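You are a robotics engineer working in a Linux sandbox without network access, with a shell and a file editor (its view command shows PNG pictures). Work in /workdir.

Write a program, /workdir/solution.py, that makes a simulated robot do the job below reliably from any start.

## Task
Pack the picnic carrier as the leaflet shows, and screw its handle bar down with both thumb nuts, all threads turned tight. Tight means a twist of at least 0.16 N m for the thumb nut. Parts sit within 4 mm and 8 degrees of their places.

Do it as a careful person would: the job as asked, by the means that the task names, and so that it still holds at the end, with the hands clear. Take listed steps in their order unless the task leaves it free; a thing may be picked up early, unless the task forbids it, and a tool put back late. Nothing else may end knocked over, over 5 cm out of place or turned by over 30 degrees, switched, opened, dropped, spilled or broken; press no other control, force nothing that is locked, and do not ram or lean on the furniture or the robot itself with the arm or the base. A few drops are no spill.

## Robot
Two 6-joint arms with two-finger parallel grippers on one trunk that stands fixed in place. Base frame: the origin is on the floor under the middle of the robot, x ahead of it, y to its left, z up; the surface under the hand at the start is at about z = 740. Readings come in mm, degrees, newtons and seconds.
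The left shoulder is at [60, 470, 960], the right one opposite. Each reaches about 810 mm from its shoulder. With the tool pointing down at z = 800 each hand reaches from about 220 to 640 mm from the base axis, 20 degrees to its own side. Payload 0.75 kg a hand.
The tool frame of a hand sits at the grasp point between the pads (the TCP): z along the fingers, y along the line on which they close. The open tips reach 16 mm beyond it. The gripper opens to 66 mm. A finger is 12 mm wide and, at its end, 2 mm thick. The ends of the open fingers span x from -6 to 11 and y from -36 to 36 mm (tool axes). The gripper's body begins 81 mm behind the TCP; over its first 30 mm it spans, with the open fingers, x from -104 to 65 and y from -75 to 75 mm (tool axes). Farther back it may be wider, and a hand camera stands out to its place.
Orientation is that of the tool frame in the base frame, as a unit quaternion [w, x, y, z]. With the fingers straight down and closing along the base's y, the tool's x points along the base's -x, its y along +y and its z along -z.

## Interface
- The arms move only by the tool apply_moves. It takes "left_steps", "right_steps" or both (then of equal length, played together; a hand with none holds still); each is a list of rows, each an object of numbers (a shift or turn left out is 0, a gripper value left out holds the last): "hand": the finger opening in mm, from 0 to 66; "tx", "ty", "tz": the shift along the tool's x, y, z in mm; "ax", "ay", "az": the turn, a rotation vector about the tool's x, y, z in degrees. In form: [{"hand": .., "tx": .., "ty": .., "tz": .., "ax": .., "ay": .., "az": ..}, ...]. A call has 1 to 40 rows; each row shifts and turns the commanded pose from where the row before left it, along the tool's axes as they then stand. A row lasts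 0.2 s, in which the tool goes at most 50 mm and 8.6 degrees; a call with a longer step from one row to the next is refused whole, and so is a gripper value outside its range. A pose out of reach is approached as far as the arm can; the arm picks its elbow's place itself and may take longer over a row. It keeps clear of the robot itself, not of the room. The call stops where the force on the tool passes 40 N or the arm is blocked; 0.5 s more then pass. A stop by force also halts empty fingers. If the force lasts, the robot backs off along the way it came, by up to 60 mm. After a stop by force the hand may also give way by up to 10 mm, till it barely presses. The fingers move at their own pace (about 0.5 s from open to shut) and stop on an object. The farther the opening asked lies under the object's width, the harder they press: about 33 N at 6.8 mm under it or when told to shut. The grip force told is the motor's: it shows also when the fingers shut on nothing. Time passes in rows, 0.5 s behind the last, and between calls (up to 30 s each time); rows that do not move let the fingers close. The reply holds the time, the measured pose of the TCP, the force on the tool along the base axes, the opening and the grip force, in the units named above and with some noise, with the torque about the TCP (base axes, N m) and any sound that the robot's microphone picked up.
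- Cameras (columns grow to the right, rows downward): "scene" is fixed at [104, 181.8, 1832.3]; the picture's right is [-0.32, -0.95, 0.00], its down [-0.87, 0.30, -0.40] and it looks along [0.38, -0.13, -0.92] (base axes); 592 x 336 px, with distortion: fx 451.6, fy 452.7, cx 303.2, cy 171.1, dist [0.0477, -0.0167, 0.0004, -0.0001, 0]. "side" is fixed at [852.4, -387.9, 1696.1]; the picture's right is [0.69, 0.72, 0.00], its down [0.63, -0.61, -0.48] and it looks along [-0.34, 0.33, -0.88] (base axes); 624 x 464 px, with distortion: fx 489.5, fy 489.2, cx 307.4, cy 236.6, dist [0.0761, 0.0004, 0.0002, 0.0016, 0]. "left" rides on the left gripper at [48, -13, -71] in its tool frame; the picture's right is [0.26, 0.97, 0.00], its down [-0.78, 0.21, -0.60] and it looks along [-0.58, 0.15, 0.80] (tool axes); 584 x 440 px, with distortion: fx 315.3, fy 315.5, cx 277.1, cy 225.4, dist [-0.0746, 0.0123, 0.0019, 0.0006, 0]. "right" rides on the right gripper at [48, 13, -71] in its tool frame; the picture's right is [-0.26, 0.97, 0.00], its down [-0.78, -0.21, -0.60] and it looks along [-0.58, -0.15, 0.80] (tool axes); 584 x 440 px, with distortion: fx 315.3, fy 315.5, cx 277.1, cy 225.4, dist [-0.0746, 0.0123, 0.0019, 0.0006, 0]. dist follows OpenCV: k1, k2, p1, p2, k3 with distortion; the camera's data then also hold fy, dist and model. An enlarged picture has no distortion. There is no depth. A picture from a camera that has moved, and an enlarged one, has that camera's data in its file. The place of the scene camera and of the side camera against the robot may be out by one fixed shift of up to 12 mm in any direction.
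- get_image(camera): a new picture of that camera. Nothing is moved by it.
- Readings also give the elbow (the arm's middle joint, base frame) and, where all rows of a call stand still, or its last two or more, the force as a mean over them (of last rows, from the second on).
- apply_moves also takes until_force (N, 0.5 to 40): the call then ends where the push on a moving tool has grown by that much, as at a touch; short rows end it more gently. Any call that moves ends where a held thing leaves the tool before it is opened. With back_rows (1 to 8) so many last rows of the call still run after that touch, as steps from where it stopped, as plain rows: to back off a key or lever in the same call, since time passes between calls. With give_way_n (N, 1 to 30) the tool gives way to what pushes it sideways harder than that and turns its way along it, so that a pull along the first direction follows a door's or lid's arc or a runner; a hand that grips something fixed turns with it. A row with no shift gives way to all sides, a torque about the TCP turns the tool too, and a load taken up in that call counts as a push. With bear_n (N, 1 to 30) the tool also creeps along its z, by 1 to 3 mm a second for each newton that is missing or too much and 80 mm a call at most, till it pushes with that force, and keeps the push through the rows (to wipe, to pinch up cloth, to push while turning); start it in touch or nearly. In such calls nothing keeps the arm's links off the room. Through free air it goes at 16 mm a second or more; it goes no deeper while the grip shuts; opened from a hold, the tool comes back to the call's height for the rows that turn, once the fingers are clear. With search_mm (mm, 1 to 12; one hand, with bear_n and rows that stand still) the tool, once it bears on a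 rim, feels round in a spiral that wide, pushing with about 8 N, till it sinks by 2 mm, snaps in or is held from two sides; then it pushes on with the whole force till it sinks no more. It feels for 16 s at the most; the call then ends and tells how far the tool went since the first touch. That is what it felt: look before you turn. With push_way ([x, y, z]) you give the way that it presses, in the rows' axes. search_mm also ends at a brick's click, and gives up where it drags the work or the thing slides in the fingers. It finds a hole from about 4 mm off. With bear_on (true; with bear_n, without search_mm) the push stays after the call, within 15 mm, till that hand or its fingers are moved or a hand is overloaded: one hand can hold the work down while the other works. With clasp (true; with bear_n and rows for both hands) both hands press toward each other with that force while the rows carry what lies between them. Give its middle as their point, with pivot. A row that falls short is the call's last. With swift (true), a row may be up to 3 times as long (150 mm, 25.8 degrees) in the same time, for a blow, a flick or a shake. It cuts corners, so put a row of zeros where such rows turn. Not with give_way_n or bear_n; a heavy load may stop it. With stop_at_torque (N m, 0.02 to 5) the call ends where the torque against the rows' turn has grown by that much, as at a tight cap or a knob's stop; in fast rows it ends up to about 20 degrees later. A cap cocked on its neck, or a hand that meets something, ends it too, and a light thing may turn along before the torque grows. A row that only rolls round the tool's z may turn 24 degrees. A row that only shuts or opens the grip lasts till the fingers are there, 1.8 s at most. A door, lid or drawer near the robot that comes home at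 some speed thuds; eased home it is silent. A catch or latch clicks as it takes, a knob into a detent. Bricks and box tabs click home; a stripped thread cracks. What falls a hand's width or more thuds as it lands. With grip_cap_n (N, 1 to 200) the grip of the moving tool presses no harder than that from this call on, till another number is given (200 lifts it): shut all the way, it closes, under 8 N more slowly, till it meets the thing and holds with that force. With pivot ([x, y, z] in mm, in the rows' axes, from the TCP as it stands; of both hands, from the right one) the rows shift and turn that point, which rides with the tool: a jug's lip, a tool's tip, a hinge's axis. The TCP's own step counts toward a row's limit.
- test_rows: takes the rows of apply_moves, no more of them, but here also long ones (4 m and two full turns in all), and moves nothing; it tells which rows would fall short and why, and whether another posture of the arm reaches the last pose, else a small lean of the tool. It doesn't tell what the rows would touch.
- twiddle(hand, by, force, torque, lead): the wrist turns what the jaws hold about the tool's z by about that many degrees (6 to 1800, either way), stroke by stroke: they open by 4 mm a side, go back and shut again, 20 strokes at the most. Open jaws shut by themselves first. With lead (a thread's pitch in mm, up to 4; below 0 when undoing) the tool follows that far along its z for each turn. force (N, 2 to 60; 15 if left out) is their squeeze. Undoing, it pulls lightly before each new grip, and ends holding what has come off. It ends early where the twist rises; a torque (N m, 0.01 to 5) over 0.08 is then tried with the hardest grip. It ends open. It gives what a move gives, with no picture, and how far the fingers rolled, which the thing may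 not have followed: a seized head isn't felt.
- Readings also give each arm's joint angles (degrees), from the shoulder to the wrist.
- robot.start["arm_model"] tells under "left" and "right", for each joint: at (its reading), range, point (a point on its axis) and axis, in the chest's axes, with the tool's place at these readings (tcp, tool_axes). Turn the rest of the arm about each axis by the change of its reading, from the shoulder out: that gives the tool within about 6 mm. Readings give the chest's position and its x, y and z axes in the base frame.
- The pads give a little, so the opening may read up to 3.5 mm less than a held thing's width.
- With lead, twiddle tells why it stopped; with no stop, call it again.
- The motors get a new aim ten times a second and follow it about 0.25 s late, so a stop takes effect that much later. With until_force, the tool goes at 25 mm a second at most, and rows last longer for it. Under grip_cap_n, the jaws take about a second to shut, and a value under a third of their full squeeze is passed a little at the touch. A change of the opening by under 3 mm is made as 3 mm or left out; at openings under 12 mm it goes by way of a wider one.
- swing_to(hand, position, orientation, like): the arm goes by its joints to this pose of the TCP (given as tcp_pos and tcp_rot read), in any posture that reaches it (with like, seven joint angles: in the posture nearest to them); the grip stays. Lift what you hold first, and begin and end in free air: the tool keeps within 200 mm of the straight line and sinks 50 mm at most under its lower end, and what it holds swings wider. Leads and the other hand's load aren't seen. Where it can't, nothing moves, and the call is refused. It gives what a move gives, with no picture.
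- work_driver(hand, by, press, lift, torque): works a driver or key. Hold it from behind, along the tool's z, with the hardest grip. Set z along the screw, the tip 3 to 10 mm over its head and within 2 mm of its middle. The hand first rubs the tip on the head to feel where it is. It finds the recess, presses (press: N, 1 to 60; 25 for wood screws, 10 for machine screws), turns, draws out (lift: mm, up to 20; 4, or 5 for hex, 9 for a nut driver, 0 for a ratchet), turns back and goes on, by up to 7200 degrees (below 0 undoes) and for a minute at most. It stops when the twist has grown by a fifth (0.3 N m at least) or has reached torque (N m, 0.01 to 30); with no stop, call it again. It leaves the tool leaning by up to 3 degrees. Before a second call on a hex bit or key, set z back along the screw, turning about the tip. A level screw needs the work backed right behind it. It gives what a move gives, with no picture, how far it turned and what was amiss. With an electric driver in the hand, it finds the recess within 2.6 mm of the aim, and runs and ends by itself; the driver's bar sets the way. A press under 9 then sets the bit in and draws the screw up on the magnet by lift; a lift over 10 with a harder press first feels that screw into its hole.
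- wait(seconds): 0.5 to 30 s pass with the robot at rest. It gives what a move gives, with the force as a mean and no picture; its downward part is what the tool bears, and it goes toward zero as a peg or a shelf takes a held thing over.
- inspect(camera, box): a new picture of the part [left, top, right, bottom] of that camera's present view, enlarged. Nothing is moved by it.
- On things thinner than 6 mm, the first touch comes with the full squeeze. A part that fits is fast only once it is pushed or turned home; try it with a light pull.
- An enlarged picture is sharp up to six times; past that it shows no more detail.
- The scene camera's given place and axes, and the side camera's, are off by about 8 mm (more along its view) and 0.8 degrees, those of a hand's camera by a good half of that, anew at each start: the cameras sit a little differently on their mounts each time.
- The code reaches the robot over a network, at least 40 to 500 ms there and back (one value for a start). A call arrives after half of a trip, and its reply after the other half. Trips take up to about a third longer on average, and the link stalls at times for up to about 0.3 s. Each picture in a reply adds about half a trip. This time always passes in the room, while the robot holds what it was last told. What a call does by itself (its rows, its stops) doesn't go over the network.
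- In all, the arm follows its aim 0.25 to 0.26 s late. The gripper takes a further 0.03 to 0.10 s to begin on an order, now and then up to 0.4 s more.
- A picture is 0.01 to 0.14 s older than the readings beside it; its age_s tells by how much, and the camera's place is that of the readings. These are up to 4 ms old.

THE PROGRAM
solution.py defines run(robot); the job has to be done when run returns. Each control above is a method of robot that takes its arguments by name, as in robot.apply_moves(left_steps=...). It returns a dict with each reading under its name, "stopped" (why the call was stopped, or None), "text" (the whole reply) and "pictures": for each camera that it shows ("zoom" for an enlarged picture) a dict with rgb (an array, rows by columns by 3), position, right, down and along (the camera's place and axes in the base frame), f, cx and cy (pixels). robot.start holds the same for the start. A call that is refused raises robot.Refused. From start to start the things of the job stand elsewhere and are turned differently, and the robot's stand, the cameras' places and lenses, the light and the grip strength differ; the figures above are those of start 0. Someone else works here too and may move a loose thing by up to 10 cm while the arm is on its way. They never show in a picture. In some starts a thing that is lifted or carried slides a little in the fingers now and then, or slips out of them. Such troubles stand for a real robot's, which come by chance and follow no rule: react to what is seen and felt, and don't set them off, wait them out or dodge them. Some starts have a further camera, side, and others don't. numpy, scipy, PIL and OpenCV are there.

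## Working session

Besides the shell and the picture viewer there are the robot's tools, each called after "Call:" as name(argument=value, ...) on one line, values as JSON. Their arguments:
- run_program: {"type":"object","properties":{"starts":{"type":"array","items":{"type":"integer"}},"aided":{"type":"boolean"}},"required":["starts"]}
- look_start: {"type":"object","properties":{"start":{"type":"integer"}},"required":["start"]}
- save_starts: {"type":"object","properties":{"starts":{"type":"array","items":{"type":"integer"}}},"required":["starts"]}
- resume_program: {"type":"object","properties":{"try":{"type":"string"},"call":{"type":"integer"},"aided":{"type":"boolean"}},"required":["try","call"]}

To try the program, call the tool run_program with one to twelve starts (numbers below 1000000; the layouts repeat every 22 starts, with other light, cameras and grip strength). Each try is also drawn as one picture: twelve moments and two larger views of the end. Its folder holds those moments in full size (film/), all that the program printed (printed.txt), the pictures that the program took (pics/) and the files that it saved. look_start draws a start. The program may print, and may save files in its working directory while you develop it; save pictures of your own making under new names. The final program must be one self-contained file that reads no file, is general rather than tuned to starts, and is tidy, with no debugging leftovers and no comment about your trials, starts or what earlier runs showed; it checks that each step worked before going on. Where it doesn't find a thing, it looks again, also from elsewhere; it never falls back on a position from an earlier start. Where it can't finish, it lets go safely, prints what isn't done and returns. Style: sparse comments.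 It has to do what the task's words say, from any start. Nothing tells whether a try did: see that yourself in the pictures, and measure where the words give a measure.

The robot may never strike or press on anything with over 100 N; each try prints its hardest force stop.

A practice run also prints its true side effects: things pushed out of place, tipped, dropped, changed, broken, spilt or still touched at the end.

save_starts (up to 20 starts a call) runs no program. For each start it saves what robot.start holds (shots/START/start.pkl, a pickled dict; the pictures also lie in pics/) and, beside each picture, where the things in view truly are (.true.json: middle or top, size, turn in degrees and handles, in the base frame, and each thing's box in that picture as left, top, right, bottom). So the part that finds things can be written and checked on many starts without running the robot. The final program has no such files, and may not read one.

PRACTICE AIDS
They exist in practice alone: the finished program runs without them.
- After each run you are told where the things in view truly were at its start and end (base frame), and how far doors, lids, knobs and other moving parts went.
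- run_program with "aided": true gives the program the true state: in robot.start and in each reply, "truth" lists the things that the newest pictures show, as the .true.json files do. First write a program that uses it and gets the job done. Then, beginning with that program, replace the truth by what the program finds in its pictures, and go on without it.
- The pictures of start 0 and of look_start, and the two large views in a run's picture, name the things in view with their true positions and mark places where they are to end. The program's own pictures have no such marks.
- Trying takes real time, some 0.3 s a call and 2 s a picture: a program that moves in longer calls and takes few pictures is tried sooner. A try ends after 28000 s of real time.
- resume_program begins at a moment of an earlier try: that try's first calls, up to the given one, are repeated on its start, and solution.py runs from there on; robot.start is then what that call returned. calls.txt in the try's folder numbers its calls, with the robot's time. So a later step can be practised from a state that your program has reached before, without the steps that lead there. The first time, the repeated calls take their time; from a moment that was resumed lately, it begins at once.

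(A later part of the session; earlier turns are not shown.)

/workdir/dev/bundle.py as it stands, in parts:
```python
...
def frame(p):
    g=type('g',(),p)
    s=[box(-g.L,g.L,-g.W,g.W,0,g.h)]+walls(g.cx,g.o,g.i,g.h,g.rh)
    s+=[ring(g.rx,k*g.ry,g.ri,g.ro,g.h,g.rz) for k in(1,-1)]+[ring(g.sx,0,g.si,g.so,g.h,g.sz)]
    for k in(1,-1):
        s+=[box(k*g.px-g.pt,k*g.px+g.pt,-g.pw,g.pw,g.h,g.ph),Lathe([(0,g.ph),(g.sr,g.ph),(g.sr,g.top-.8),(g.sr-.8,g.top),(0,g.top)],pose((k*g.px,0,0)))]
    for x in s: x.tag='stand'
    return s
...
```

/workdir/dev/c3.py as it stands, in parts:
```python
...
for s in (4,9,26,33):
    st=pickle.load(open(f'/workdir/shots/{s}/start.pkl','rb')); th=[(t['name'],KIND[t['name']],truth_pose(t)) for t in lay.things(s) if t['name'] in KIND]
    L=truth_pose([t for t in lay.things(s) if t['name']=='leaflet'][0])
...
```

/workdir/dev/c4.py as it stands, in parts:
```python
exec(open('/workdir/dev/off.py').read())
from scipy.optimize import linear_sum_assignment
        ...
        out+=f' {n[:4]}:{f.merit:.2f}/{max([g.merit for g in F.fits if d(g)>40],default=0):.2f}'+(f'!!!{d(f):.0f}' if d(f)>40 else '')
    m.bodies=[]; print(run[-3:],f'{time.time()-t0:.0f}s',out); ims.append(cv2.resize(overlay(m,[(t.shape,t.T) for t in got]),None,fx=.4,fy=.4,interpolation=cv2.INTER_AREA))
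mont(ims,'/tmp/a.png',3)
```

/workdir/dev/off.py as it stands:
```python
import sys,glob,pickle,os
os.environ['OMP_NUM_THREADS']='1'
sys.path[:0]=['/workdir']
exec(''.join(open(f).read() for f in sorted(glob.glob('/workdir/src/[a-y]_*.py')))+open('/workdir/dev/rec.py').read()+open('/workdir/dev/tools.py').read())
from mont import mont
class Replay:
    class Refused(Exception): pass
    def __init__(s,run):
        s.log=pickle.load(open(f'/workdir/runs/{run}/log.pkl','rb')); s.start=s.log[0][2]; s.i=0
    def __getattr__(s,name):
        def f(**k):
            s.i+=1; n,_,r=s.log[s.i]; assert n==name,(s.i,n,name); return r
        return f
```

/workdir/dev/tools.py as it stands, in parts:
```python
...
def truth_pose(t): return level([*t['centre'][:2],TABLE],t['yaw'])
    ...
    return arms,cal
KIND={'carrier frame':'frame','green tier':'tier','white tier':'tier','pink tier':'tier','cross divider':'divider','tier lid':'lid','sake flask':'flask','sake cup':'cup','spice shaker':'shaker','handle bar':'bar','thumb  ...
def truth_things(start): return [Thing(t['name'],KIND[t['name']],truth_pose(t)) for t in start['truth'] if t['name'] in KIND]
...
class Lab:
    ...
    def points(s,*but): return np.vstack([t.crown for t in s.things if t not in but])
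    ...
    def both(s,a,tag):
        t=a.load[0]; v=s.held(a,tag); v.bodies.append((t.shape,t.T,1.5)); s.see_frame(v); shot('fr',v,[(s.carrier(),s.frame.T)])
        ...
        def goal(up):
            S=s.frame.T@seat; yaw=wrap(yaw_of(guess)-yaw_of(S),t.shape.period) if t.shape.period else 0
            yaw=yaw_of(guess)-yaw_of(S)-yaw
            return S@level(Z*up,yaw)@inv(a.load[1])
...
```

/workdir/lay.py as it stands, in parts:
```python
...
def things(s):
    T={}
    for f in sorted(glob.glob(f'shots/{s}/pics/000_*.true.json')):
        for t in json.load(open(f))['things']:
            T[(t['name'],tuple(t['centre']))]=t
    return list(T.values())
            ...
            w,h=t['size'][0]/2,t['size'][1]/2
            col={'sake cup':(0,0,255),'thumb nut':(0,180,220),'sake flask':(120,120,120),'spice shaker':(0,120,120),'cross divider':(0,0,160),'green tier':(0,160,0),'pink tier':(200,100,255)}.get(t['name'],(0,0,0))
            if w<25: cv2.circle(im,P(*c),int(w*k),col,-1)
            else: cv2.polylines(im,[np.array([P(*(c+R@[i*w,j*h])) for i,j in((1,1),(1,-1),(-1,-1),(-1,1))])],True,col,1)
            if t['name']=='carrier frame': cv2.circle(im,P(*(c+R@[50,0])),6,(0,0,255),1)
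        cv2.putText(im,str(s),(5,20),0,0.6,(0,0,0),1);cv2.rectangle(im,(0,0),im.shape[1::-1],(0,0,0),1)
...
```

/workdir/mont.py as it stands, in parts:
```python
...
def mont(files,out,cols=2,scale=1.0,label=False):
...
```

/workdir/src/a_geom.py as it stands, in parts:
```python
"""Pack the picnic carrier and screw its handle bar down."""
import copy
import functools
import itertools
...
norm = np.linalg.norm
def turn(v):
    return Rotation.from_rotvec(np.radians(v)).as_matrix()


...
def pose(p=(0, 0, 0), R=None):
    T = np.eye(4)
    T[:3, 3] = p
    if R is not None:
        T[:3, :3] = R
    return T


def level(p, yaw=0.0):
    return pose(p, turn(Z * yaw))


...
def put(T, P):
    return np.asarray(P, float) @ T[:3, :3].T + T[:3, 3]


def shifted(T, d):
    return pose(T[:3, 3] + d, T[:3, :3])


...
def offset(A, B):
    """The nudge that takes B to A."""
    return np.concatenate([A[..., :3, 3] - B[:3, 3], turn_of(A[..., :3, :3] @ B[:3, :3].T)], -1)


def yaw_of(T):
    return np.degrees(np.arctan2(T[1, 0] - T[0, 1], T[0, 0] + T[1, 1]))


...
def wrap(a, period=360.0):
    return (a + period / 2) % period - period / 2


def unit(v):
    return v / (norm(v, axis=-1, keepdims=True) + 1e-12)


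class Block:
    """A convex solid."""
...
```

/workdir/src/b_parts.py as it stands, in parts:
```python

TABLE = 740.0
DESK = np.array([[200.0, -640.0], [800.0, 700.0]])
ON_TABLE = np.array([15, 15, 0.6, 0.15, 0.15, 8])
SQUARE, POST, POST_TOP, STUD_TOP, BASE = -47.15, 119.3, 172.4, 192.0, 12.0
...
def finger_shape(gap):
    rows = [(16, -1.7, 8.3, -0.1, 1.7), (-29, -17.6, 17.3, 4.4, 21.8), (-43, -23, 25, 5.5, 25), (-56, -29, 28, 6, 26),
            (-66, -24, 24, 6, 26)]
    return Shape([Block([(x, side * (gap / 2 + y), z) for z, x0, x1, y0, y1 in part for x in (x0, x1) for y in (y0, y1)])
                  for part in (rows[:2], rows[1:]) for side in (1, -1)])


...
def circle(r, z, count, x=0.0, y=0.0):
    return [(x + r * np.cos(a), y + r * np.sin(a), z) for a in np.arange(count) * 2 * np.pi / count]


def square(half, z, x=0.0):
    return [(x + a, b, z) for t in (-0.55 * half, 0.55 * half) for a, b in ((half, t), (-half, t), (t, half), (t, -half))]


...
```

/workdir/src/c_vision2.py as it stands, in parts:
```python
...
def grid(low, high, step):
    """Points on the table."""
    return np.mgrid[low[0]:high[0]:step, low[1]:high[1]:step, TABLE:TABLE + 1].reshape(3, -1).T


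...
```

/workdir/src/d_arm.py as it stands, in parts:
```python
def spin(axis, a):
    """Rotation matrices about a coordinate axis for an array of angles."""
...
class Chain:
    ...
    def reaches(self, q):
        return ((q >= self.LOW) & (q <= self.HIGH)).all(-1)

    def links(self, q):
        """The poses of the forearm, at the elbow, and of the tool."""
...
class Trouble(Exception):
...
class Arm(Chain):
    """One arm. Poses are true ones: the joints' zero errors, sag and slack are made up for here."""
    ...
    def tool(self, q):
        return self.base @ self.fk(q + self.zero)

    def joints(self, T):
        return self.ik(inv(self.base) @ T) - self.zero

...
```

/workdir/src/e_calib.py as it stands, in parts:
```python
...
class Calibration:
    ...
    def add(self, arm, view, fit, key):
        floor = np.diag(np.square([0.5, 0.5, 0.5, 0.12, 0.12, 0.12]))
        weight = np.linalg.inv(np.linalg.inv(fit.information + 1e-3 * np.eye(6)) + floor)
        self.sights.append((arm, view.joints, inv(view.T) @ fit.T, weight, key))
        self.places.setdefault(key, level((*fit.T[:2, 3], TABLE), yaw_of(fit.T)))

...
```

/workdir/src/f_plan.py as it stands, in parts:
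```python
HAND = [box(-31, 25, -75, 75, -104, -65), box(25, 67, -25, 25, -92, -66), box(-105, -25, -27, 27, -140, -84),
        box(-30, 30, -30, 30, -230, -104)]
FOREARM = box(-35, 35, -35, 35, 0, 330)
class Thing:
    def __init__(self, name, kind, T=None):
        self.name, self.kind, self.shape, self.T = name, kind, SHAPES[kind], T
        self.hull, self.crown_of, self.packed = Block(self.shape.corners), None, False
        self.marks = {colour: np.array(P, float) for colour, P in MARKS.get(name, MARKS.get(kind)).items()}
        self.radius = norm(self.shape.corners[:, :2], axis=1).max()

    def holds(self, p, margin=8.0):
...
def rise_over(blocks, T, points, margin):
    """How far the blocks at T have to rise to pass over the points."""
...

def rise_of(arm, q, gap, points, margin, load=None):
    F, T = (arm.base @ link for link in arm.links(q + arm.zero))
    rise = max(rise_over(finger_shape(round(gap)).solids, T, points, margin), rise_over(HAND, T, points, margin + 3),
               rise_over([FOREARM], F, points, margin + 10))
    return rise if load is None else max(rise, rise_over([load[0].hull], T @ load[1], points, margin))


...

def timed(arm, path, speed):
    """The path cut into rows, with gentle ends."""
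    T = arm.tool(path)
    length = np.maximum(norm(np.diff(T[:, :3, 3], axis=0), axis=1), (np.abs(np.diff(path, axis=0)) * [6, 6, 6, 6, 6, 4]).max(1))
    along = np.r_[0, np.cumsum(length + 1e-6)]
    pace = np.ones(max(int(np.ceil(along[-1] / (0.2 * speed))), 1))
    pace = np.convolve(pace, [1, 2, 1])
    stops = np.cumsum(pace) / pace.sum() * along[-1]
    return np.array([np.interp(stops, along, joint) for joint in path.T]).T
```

View /tmp/a.png

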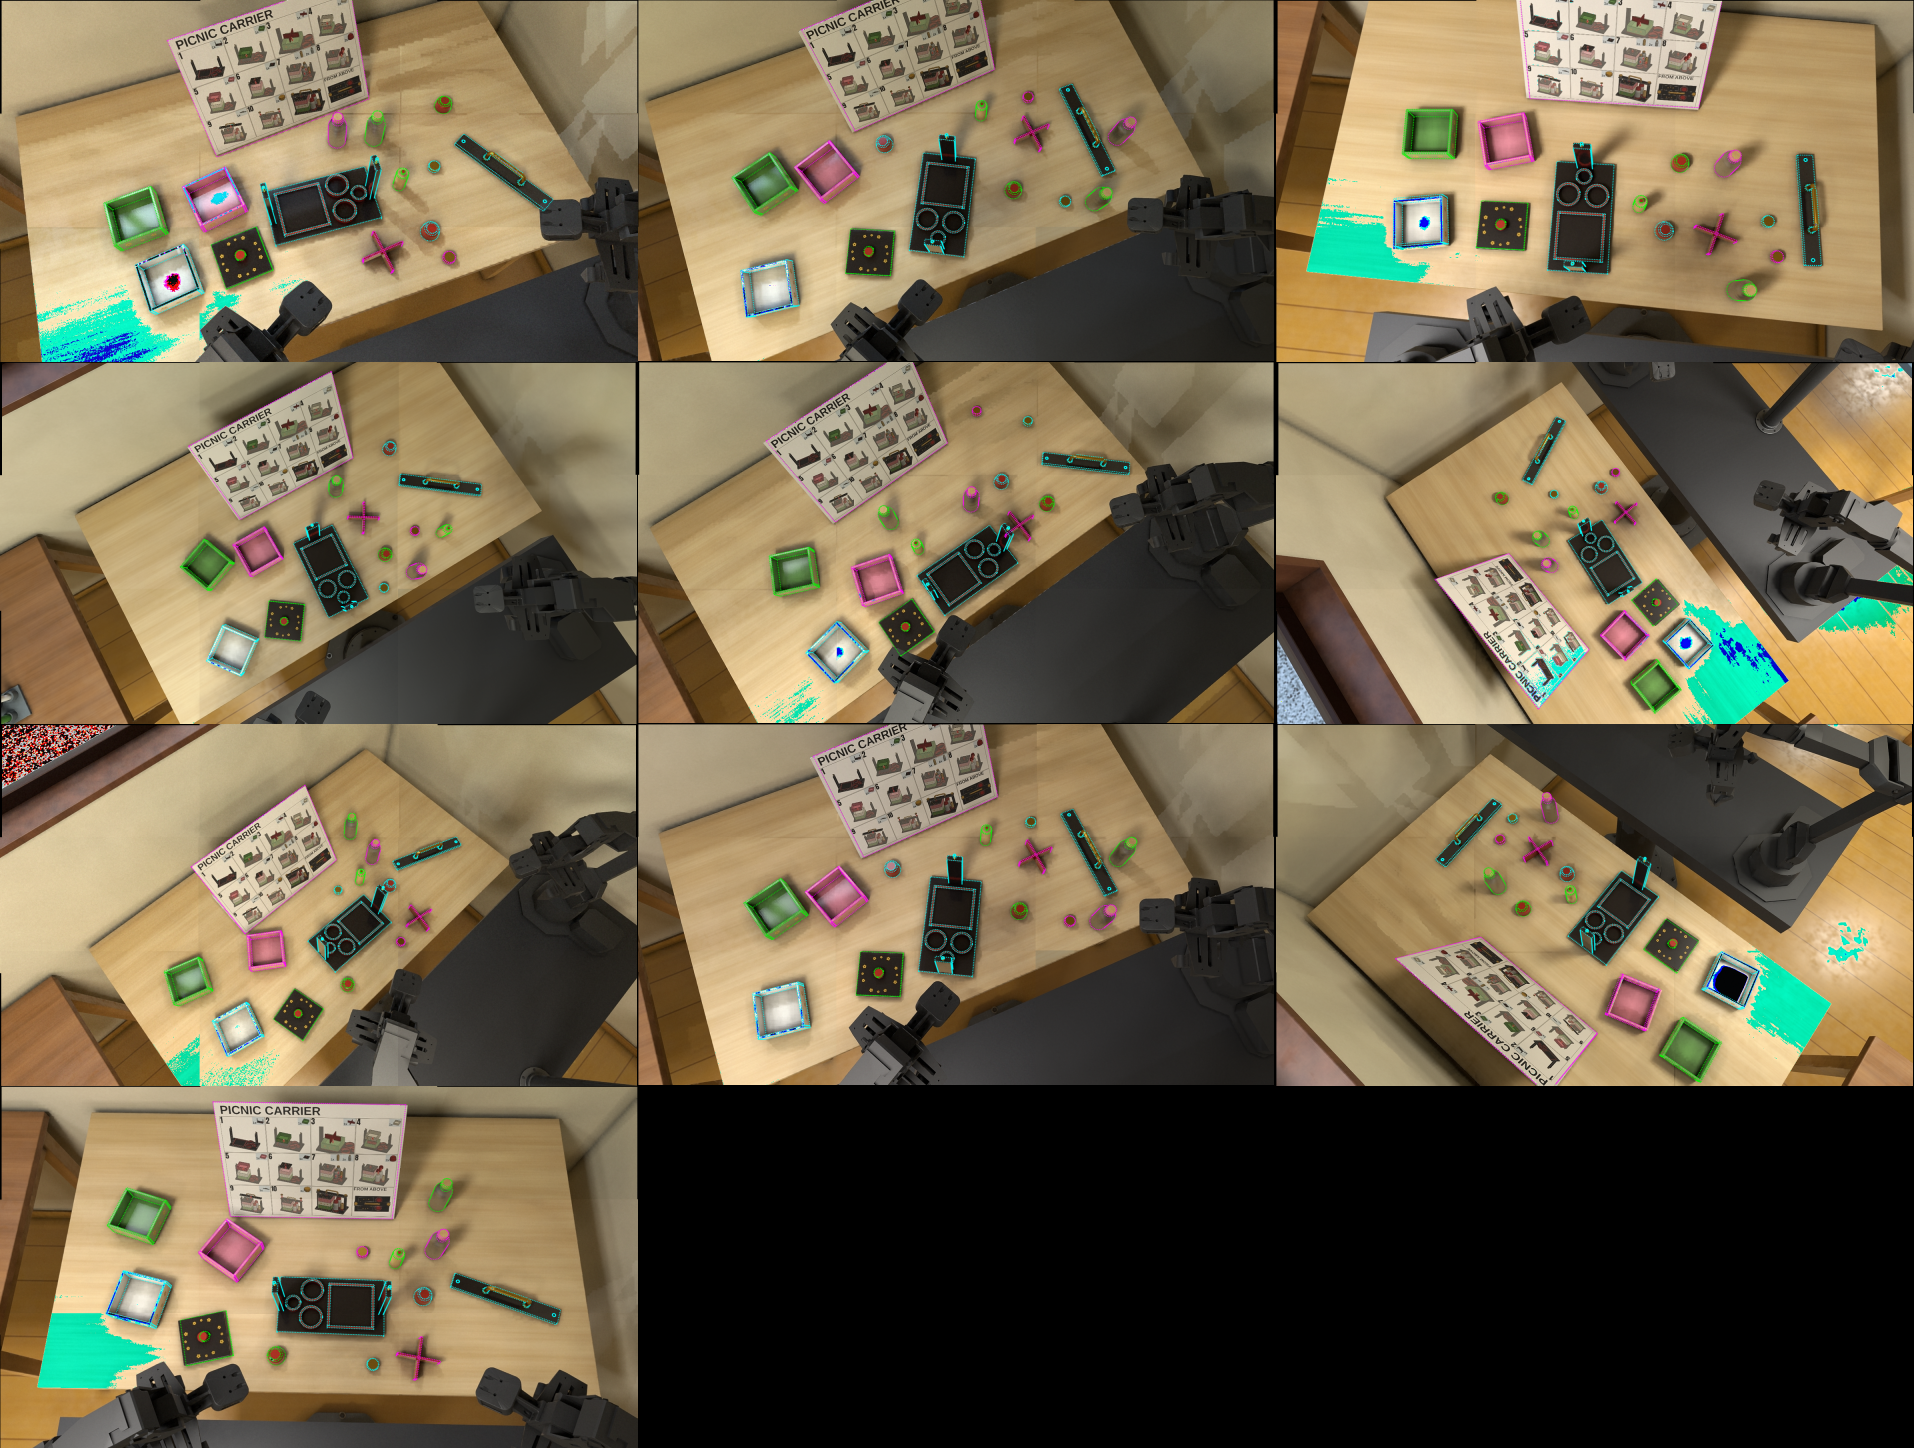

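```bash
cd /workdir; git init -q 2>/dev/null; cp -r src /tmp/src_old; python3 - <<'E'
s=open('src/f_plan.py').read()
i=s.index("def rise_of(")
head=s[:i]
head=head.replace("""        self.hull, self.crown_of, self.packed = Block(self.shape.corners), None, False
""","""        self.hull, self.crown_of, self.seat = Block(self.shape.corners), None, None
""").replace("""        self.radius = norm(self.shape.corners[:, :2], axis=1).max()
""","""        self.radius, self.height = norm(self.shape.corners[:, :2], axis=1).max(), self.shape.corners[:, 2].max()
        rim = self.shape.corners[ConvexHull(self.shape.corners[:, :2]).vertices] * [1, 1, 0]
        self.footprint = np.vstack([np.linspace(a, b, int(norm(b - a) / 20) + 1, False) for a, b in zip(rim, np.roll(rim, 1, 0))])
""")
tail='''def rise_of_hand(T, gap, points, margin):
    return max(rise_over(finger_shape(round(gap)).solids, T, points, margin), rise_over(HAND, T, points, margin + 3))


def rise_of(arm, q, gap, points, margin, load=None):
    F, T = (arm.base @ link for link in arm.links(q + arm.zero))
    rise = max(rise_of_hand(T, gap, points, margin), rise_over([FOREARM], F, points, margin + 10))
    return rise if load is None else max(rise, rise_over([load.hull], T @ load.held, points, margin))


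def tightness(T, gap, points):
    """The cost of the hand coming straight down to T among the points."""
    if min(put(T, block.corners)[:, 2].min() for block in HAND) > TABLE + 8:
        for margin, cost in ((10, 0), (6, 0.7), (3, 2.5), (1.5, 6)):
            if not rise_of_hand(T, gap, points, margin):
                return cost
    return np.inf


def strain(arm, T):
    """How awkward the postures for the tool poses T are."""
    q = arm.joints(T)
    over = np.stack([(45 - q[..., 2]) / 12, np.abs(q[..., 3]) / 45, (np.abs(q[..., 5]) - 110) / 35, (q[..., 4] - 110) / 10,
                     (30 - q[..., 4]) / 10, (q[..., 2] - 140) / 10])
    return np.where(arm.reaches(q), np.square(np.maximum(over, 0)).sum(0), np.inf)


class Grip:
    """A way to hold a thing: G is the tool's pose in the thing's axes; the fingers close along the bearing."""

    def __init__(self, point, bearing, tilt, width, room=20, cost=0.0, pad=(3, 0, 10)):
        R = spin(2, bearing - 90.0) @ spin(1, 180.0 + tilt)
        self.G, self.pad, self.tilt, self.width = pose(point - R @ pad, R), np.array(pad, float), tilt, width
        self.opening, self.cost = min(width + room, 66), cost + (tilt / 20) ** 2


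@functools.lru_cache(None)
def grips_on(kind):
    """Rows of grips that differ only by the thing's symmetry."""
    tilts = (0, 10, -10, 20, -20, 30, -30, 42, -42)

    def around(step, point, width, tilts=tilts, start=0, span=360, **options):
        return [[Grip(spin(2, float(a)) @ point, a + start, tilt, width, **options) for a in range(0, span, step)] for tilt in tilts]

    if kind == 'frame':
        rows = [[Grip((5.5, 0, 18 + abs(tilt) / 16), a, tilt, 5.3)] for a in (0, 180) for tilt in tilts]
        rows += [[Grip((x, 0, 152), a, tilt, 10.8, cost=6)] for x in (POST, -POST) for a in (0, 180) for tilt in tilts]
    elif kind == 'tier':
        rows = around(90, (52.55, 0, 30), 4.8) + around(90, (52.55, 0, 30), 4.8, start=180)
    elif kind == 'divider':
        rows = around(90, (0, 22, 22), 3.9, room=16) + around(90, (0, 22, 22), 3.9, start=180, room=16)
    elif kind == 'lid':
        rows = [row for start in range(0, 90, 15) for row in around(90, (0, 0, 20), 23, start=start)]
    elif kind == 'bar':
        rows = around(180, (0, 0, 41), 10.8, start=90)
    elif kind == 'shaker':
        rows = around(15, (0, 0, 64), 28) + around(15, (0, 0, 76), 8.6, (-10, -14, -18), room=12, cost=1, pad=(3, 0, 12.5))
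    elif kind == 'nut':
        rows = around(15, (0, 0, 9.5), 27, (0,), pad=(0.5, 0, 10)) + around(15, (0, 0, 10.5), 27, tilts[1:])
    else:
        rows = around(15, (0, 0, 103), 25) if kind == 'flask' else around(15, (0, 0, 14), 41)
    return np.array(rows)


def of_grips(kind, name):
    return np.array([[getattr(grip, name) for grip in row] for row in grips_on(kind)])


def strains(arms, kind, poses):
    """The costs of all grips on a thing at the poses, by pose, arm, row and grip."""
    T = np.asarray(poses)[..., None, None, :, :] @ of_grips(kind, 'G')
    return np.stack([strain(arm, T) for arm in arms], -3)


def fitting_costs(kind):
    """Things are fitted best with the hand upright, and a nut only so."""
    tilt = of_grips(kind, 'tilt')
    return np.where(tilt != 0, np.inf, 0) if kind == 'nut' else (tilt / 14) ** 2


class Reach:
    """The costs of the grips on a thing at T. Obstacles are looked at only when a grip is about to be chosen."""

    def __init__(self, arms, kind, T, points, taking, extra=0.0):
        self.arms, self.grips, self.T, self.points, self.taking = arms, grips_on(kind), T, points, taking
        self.cost = strains(arms, kind, T) + (of_grips(kind, 'cost') if taking else extra)
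        self.checked = set()

    def best(self, a, row):
        """The cheapest grip of a row, or None if its cost has only now come out."""
        k = self.cost[a, row].argmin()
        grip, arm = self.grips[row, k], self.arms[a]
        if (a, row, k) in self.checked:
            return grip
        self.checked.add((a, row, k))
        gap = grip.opening if self.taking else grip.width + RELEASE
        forearm = arm.base @ arm.links(arm.joints(self.T @ grip.G) + arm.zero)[0]
        blocked = rise_over([FOREARM], forearm, self.points, 15)
        self.cost[a, row, k] += np.inf if blocked else tightness(self.T @ grip.G, gap, self.points)
        return None

    def rows(self):
        for a, row in np.ndindex(self.cost.shape[:2]):
            while self.cost[a, row].min() < np.inf and not self.best(a, row):
                pass
        return self.cost.min(2)


class Transfer:
    """The cheapest arm and grips that take a thing at one reach and leave it at another."""

    def __init__(self, source, target):
        self.T, self.take, self.leave = target.T, None, None
        while not (self.take and self.leave):
            total = source.cost.min(2) + target.cost.min(2)
            a, row = np.unravel_index(total.argmin(), total.shape)
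            self.cost, self.arm = total[a, row], source.arms[a]
            if self.cost == np.inf:
                break
            self.take, self.leave = source.best(a, row), target.best(a, row)


def free_spots(thing, points, keep_off):
    """Poses on the table where the thing could stand, and a cost for being near others."""
    spots = np.array([level(p, yaw) for p in grid((NEAR_EDGE, -480), (640, 520), 25)
                      for yaw in range(0, thing.shape.period or 1, 30)])
    rims = spots[:, None, :2, 3] + thing.footprint[:, :2] @ np.swapaxes(spots[:, :2, :2], 1, 2)
    room, away = (cKDTree(P[:, :2]).query(rims)[0].min(1) for P in (points, keep_off))
    good = (room > 18) & (away > elbow_room(thing) + 12) & (rims[..., 0].min(1) > NEAR_EDGE)
    return spots[good], 3 * np.maximum(1 - room[good] / 60, 0)


def elbow_room(thing):
    """How far from the carrier a loose thing has to stand."""
    return 50 if thing.height > 60 else 15


def stopover(arms, thing, source, target, points, keep_off):
    """The first of two transfers by way of a free spot, and the cost of both."""
    spots, crowding = free_spots(thing, points, keep_off)
    there = strains(arms, thing.kind, spots).min(3)
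    bounds = crowding + (source.cost.min(2) + there).min((1, 2))
    if target:
        bounds += (there + of_grips(thing.kind, 'cost')[:, 0] + target.cost.min(2)).min((1, 2))
    best = (None, np.inf)
    for k in np.argsort(bounds)[:60]:
        if bounds[k] >= best[1] - 0.3:
            break
        first = Transfer(source, Reach(arms, thing.kind, spots[k], points, False))
        cost = crowding[k] + first.cost + (Transfer(Reach(arms, thing.kind, spots[k], points, True), target).cost if target else 0)
        best = min(best, (first, cost), key=lambda choice: choice[1])
    return best


def slide_path(A, B, count):
    yaw = wrap(yaw_of(B) - yaw_of(A))
    return np.array([level(A[:3, 3] + s * (B - A)[:3, 3], yaw_of(A) + s * yaw) for s in np.linspace(0, 1, count)])


def in_the_way(paths, thing):
    """Whether the frame, moved along the paths, would touch the thing or end too near it."""
    P = (put(thing.T, thing.footprint)[:, :2] - paths[..., None, :2, 3]) @ paths[..., :2, :2]
    gaps = norm(np.maximum(np.abs(P) - [127, 68], 0), axis=-1).min(-1)
    return (gaps.min(-1) < np.clip(gaps[..., 0] - 1, 1, 12)) | (gaps[..., -1] < elbow_room(thing))


def choose_station(arms, frame, things):
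    """Where the frame stands best for the whole job, counting the work of getting it there."""
    places = [level(p, yaw) for p in grid((335, -120), (490, 170), 20) for yaw in range(0, 360, 15)]
    places = np.array([frame.T] + [T for T in places if put(T, frame.footprint)[:, 0].min() > NEAR_EDGE])
    paths = np.array([slide_path(frame.T, T, 13) for T in places])
    moves = offset(places, frame.T)
    total = norm(moves[:, :2], axis=1) / 80 + np.abs(moves[:, 5]) / 50 + 4 * (np.arange(len(places)) > 0)
    loose = [thing for thing in things if thing.kind in FITS]
    carrier = Thing('frame', 'frame', pose(Z * TABLE)).crown
    cleared = {thing: in_the_way(paths, thing) for thing in loose}
    for name, seats in STEPS:
        parts, costs = [thing for thing in loose if thing.name == name], {}
        kind = parts[0].kind
        takes = [Reach(arms, kind, part.T, np.vstack([t.crown for t in things if t is not part]), True).rows() for part in parts]
        for seat in seats:
            T = pose(seat + Z * (TABLE + FITS[kind].early))
            extra = fitting_costs(kind)
            for (row, k), grip in np.ndenumerate(grips_on(kind)):
                extra[row, k] += tightness(T @ grip.G, grip.width + RELEASE, carrier) if extra[row, k] < 5 else np.inf
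            leave = np.vstack([(strains(arms, kind, some @ shifted(T, -TABLE * Z)) + extra).min(3) for some in np.array_split(places, 8)])
            for part, take in zip(parts, takes):
                twice = min(take.min(), 20) + REGRIP + leave.min((1, 2))
                costs[part, seat] = np.where(cleared[part], twice + 1, np.minimum((take + leave).min((1, 2)), twice))
            carrier = np.vstack([carrier, Thing(name, kind, pose(seat + Z * TABLE)).crown])
        total += np.min([sum(costs[pair] for pair in zip(order, seats)) for order in itertools.permutations(parts)], 0)
    choose_station.total = total #D
    if total.min() == np.inf:
        raise Trouble('there is no place where the hands could reach all of the carrier')
    return places[total.argmin()]


def within_reach(arm, T):
    """Joint positions for the tool poses, leaning the hand outwards where it would fall short."""
    q, axis = arm.joints(T), unit(np.cross(T[:, :3, 3] - arm.shoulder, Z))
    for lean in np.arange(1, 50, 1.0):
        short = (q[:, 2] < arm.LOW[2]) | (q[:, 4] > arm.HIGH[4])
        if not short.any():
            break
        leaning = T[short]
        leaning[:, :3, :3] = turn(lean * axis[short]) @ leaning[:, :3, :3]
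        q[short] = arm.joints(leaning)
    return q


def route(arm, goal, points, gap, margin=18.0):
    """Joint positions that lead up, over all the points and down to the joint position goal."""
    start, ends = arm.q, [arm.T, arm.tool(goal)]
    count = int(np.abs(goal - start).max() / 4 + norm((ends[1] - ends[0])[:2, 3]) / 20) + 2
    across = arm.tool(np.linspace(start, goal, count))
    across[:, 2, 3] = np.linspace(ends[0][2, 3], ends[1][2, 3], count)
    slope = 25 * np.abs(np.subtract.outer(np.arange(count), np.arange(count))).clip(1) - 25
    for _ in range(4):
        rises = np.array([rise_of(arm, q, gap, points, margin, arm.load) for q in within_reach(arm, across)])
        if rises.max() < 2:
            break
        across[:, 2, 3] = (across[:, 2, 3] + rises - slope).max(1)
    legs = [np.linspace(a, b, int(abs(a[2, 3] - b[2, 3]) / 10) + 2) for a, b in ((ends[0], across[0]), (across[-1], ends[1]))]
    return within_reach(arm, np.concatenate([legs[0], across, legs[1]]))


'''+s[s.index("def timed("):]
open('src/f_plan.py','w').write(head+tail)
s=open('src/b_parts.py').read()
s=s.replace("TABLE = 740.0\n","TABLE, NEAR_EDGE = 740.0, 262.0\n")
s+='''
# The leaflet's steps: the parts and their seats in the frame's axes.
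STEPS = [('green tier', [(SQUARE, 0, 14.0)]), ('divider', [(SQUARE, 0, 22.3)]), ('white tier', [(SQUARE, 0, 56.0)]),
         ('pink tier', [(SQUARE, 0, 98.0)]), ('lid', [(SQUARE, 0, 140.0)]), ('shaker', [(91, 0, 13.0)]),
         ('flask', [(47, 33.06, 13.0), (47, -33.06, 13.0)]), ('cup', [(47, 33.06, 110.0), (47, -33.06, 110.0)]),
         ('bar', [(0, 0, POST_TOP)]), ('nut', [(POST, 0, POST_TOP + 10.5), (-POST, 0, POST_TOP + 10.5)])]

# How far above its seat a part enters and is let go, and its wiggle on the way in, in mm and degrees.
Fitting = collections.namedtuple('Fitting', 'depth early sway twist')
FITS = {'tier': Fitting(5, 0, 0.8, 0.8), 'divider': Fitting(38, 0, 0.5, 0), 'lid': Fitting(4.5, 0, 0.8, 0.8),
        'shaker': Fitting(16.3, 6, 1.0, 0), 'flask': Fitting(16.3, 0, 0.8, 0), 'cup': Fitting(19, 0, 0, 0),
        'bar': Fitting(19.6, 0, 0, 1.3), 'nut': Fitting(9.1, 0, 0, 0)}
RELEASE, REGRIP = 9, 5
'''
open('src/b_parts.py','w').write(s)
s=open('src/a_geom.py').read().replace("import copy\n","import collections\nimport copy\n"); open('src/a_geom.py','w').write(s)
s=open('src/d_arm.py').read().replace("-146.0","-160.0").replace(" 146.0"," 160.0"); open('src/d_arm.py','w').write(s)
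E
cat > dev/p1.py <<'E'
exec(open('/workdir/dev/off.py').read())
import lay
NAME={'carrier frame':'frame','cross divider':'divider','tier lid':'lid','sake flask':'flask','sake cup':'cup','spice shaker':'shaker','handle bar':'bar','thumb nut':'nut'}
ims=[]
for s in map(int,sys.argv[1:]):
    st=pickle.load(open(f'/workdir/shots/{s}/start.pkl','rb')); R=type('R',(),{'start':st}); arms=[Arm(R,h) for h in('left','right')]
    th=[Thing(NAME.get(t['name'],t['name']),KIND[t['name']],truth_pose(t)) for t in lay.things(s) if t['name'] in KIND]; F=[t for t in th if t.kind=='frame'][0]
    t0=time.time(); S=choose_station(arms,F,th); tot=choose_station.total; path=slide_path(F.T,S,13)
    way=[t for t in th if t is not F and in_the_way(path,t)]
    c=(strains(arms,'frame',path)+of_grips('frame','cost'))[...,0]
    print(s,F.T[:2,3].round(),round(yaw_of(F.T)),'->',S[:2,3].round(),round(yaw_of(S)),f'stay {tot[0]:.1f} best {tot.min():.1f}',[t.name for t in way],f'{time.time()-t0:.0f}s','grip',c[0,:,:18].min().round(1),c[...,:18].max(0).min().round(1),c.max(0).min().round(1))
    k=.33; im=np.full((int(600*k),int(1400*k),3),255,np.uint8); P=lambda p:np.c_[(700-p[:,1])*k,(800-p[:,0])*k].astype(np.int32)
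    for T in path: cv2.polylines(im,[P(put(T,F.footprint))],True,(220,220,220))
    for t in th: cv2.polylines(im,[P(put(t.T,t.footprint))],True,(0,0,255) if t in way else (0,0,0)); cv2.putText(im,t.name[:2],tuple(P(t.T[None,:3,3])[0]-[6,-3]),0,.3,(0,0,0))
    cv2.polylines(im,[P(put(S,F.footprint))],True,(255,0,0)); cv2.circle(im,tuple(P(put(S,[[91,0,0]]))[0]),4,(255,0,0)); cv2.putText(im,str(s),(5,20),0,.6,(0,0,0)); ims.append(im)
mont(ims,f'/tmp/p{sys.argv[1]}.png',2)
E
(python3 dev/p1.py 0 1 2 3 4 5 6 7 8 9 > /tmp/o1 2>&1 &); python3 dev/p1.py 10 11 12 13 14 15 16 17 18 19 >/tmp/o2 2>&1; sleep 15; cat /tmp/o1 /tmp/o2; python3 mont.py /tmp/a.png 2 1 /tmp/p0.png /tmp/p10.png
```

```text
0 [502.  53.] -94 -> [355.   0.] -90 stay inf best 66.6 ['divider'] 10s grip 1.1 1.3 1.3
1 [431. 146.] 66 -> [335.   0.] 90 stay 56.3 best 50.4 ['divider'] 9s grip 0.0 0.0 0.0
2 [558. -47.] -75 -> [335. -20.] -90 stay inf best 49.6 ['divider', 'lid', 'nut'] 9s grip 2.5 3.1 3.1
3 [499.  38.] 146 -> [335.  40.] -90 stay inf best 59.5 [] 9s grip 2.4 inf 9.0
4 [394. -10.] 178 -> [395. -60.] -75 stay inf best 61.6 ['flask', 'nut'] 10s grip 0.1 1.0 1.0
5 [463.   0.] 104 -> [335.   0.] 90 stay 86.8 best 46.6 ['cup'] 10s grip 1.2 1.3 1.3
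6 [478. 117.] -5 -> [335.  20.] -90 stay inf best 79.7 ['divider', 'cup', 'shaker', 'nut'] 9s grip 0.0 0.1 0.1
7 [516.   7.] -25 -> [355.   0.] -90 stay inf best 46.7 ['cup', 'nut'] 9s grip 2.5 3.0 3.0
8 [446.  41.] 89 -> [335. -20.] -90 stay 84.9 best 72.9 ['divider', 'nut'] 9s grip 0.3 0.5 0.5
9 [468. 184.] -178 -> [335.  20.] -90 stay inf best 96.3 ['divider', 'flask'] 9s grip 0.0 0.0 0.0
10 [431.  75.] 151 -> [335. -20.] -90 stay inf best 50.9 ['cup'] 10s grip 0.0 0.1 0.1
11 [478.   9.] -92 -> [335.   0.] -90 stay inf best 54.4 ['divider', 'cup'] 9s grip 1.9 1.9 1.9
12 [428. 207.] 2 -> [428. 207.] 2 stay 60.7 best 60.7 ['shaker'] 9s grip 0.0 0.0 0.0
13 [424.   7.] 175 -> [335.  20.] -90 stay inf best 46.3 ['lid', 'nut'] 9s grip 0.3 0.3 0.3
14 [488.  -7.] -96 -> [395. -40.] -75 stay inf best 43.1 ['flask'] 9s grip 2.6 2.6 2.6
15 [352.  39.] -90 -> [335.  40.] -90 stay 44.8 best 41.8 [] 9s grip 0.0 0.0 0.0
16 [452. -17.] -89 -> [395. -20.] -75 stay 54.3 best 46.5 ['flask'] 9s grip 0.6 0.6 0.6
17 [469.  36.] -93 -> [355.   0.] -90 stay inf best 39.9 ['divider', 'nut'] 9s grip 0.9 0.9 0.9
18 [440.  19.] 0 -> [375. -20.] -75 stay inf best 56.0 ['cup', 'nut'] 9s grip 0.4 1.3 1.3
19 [490. -32.] -87 -> [415. -40.] -90 stay inf best 52.0 ['lid', 'flask'] 10s grip 1.2 1.3 1.3
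```

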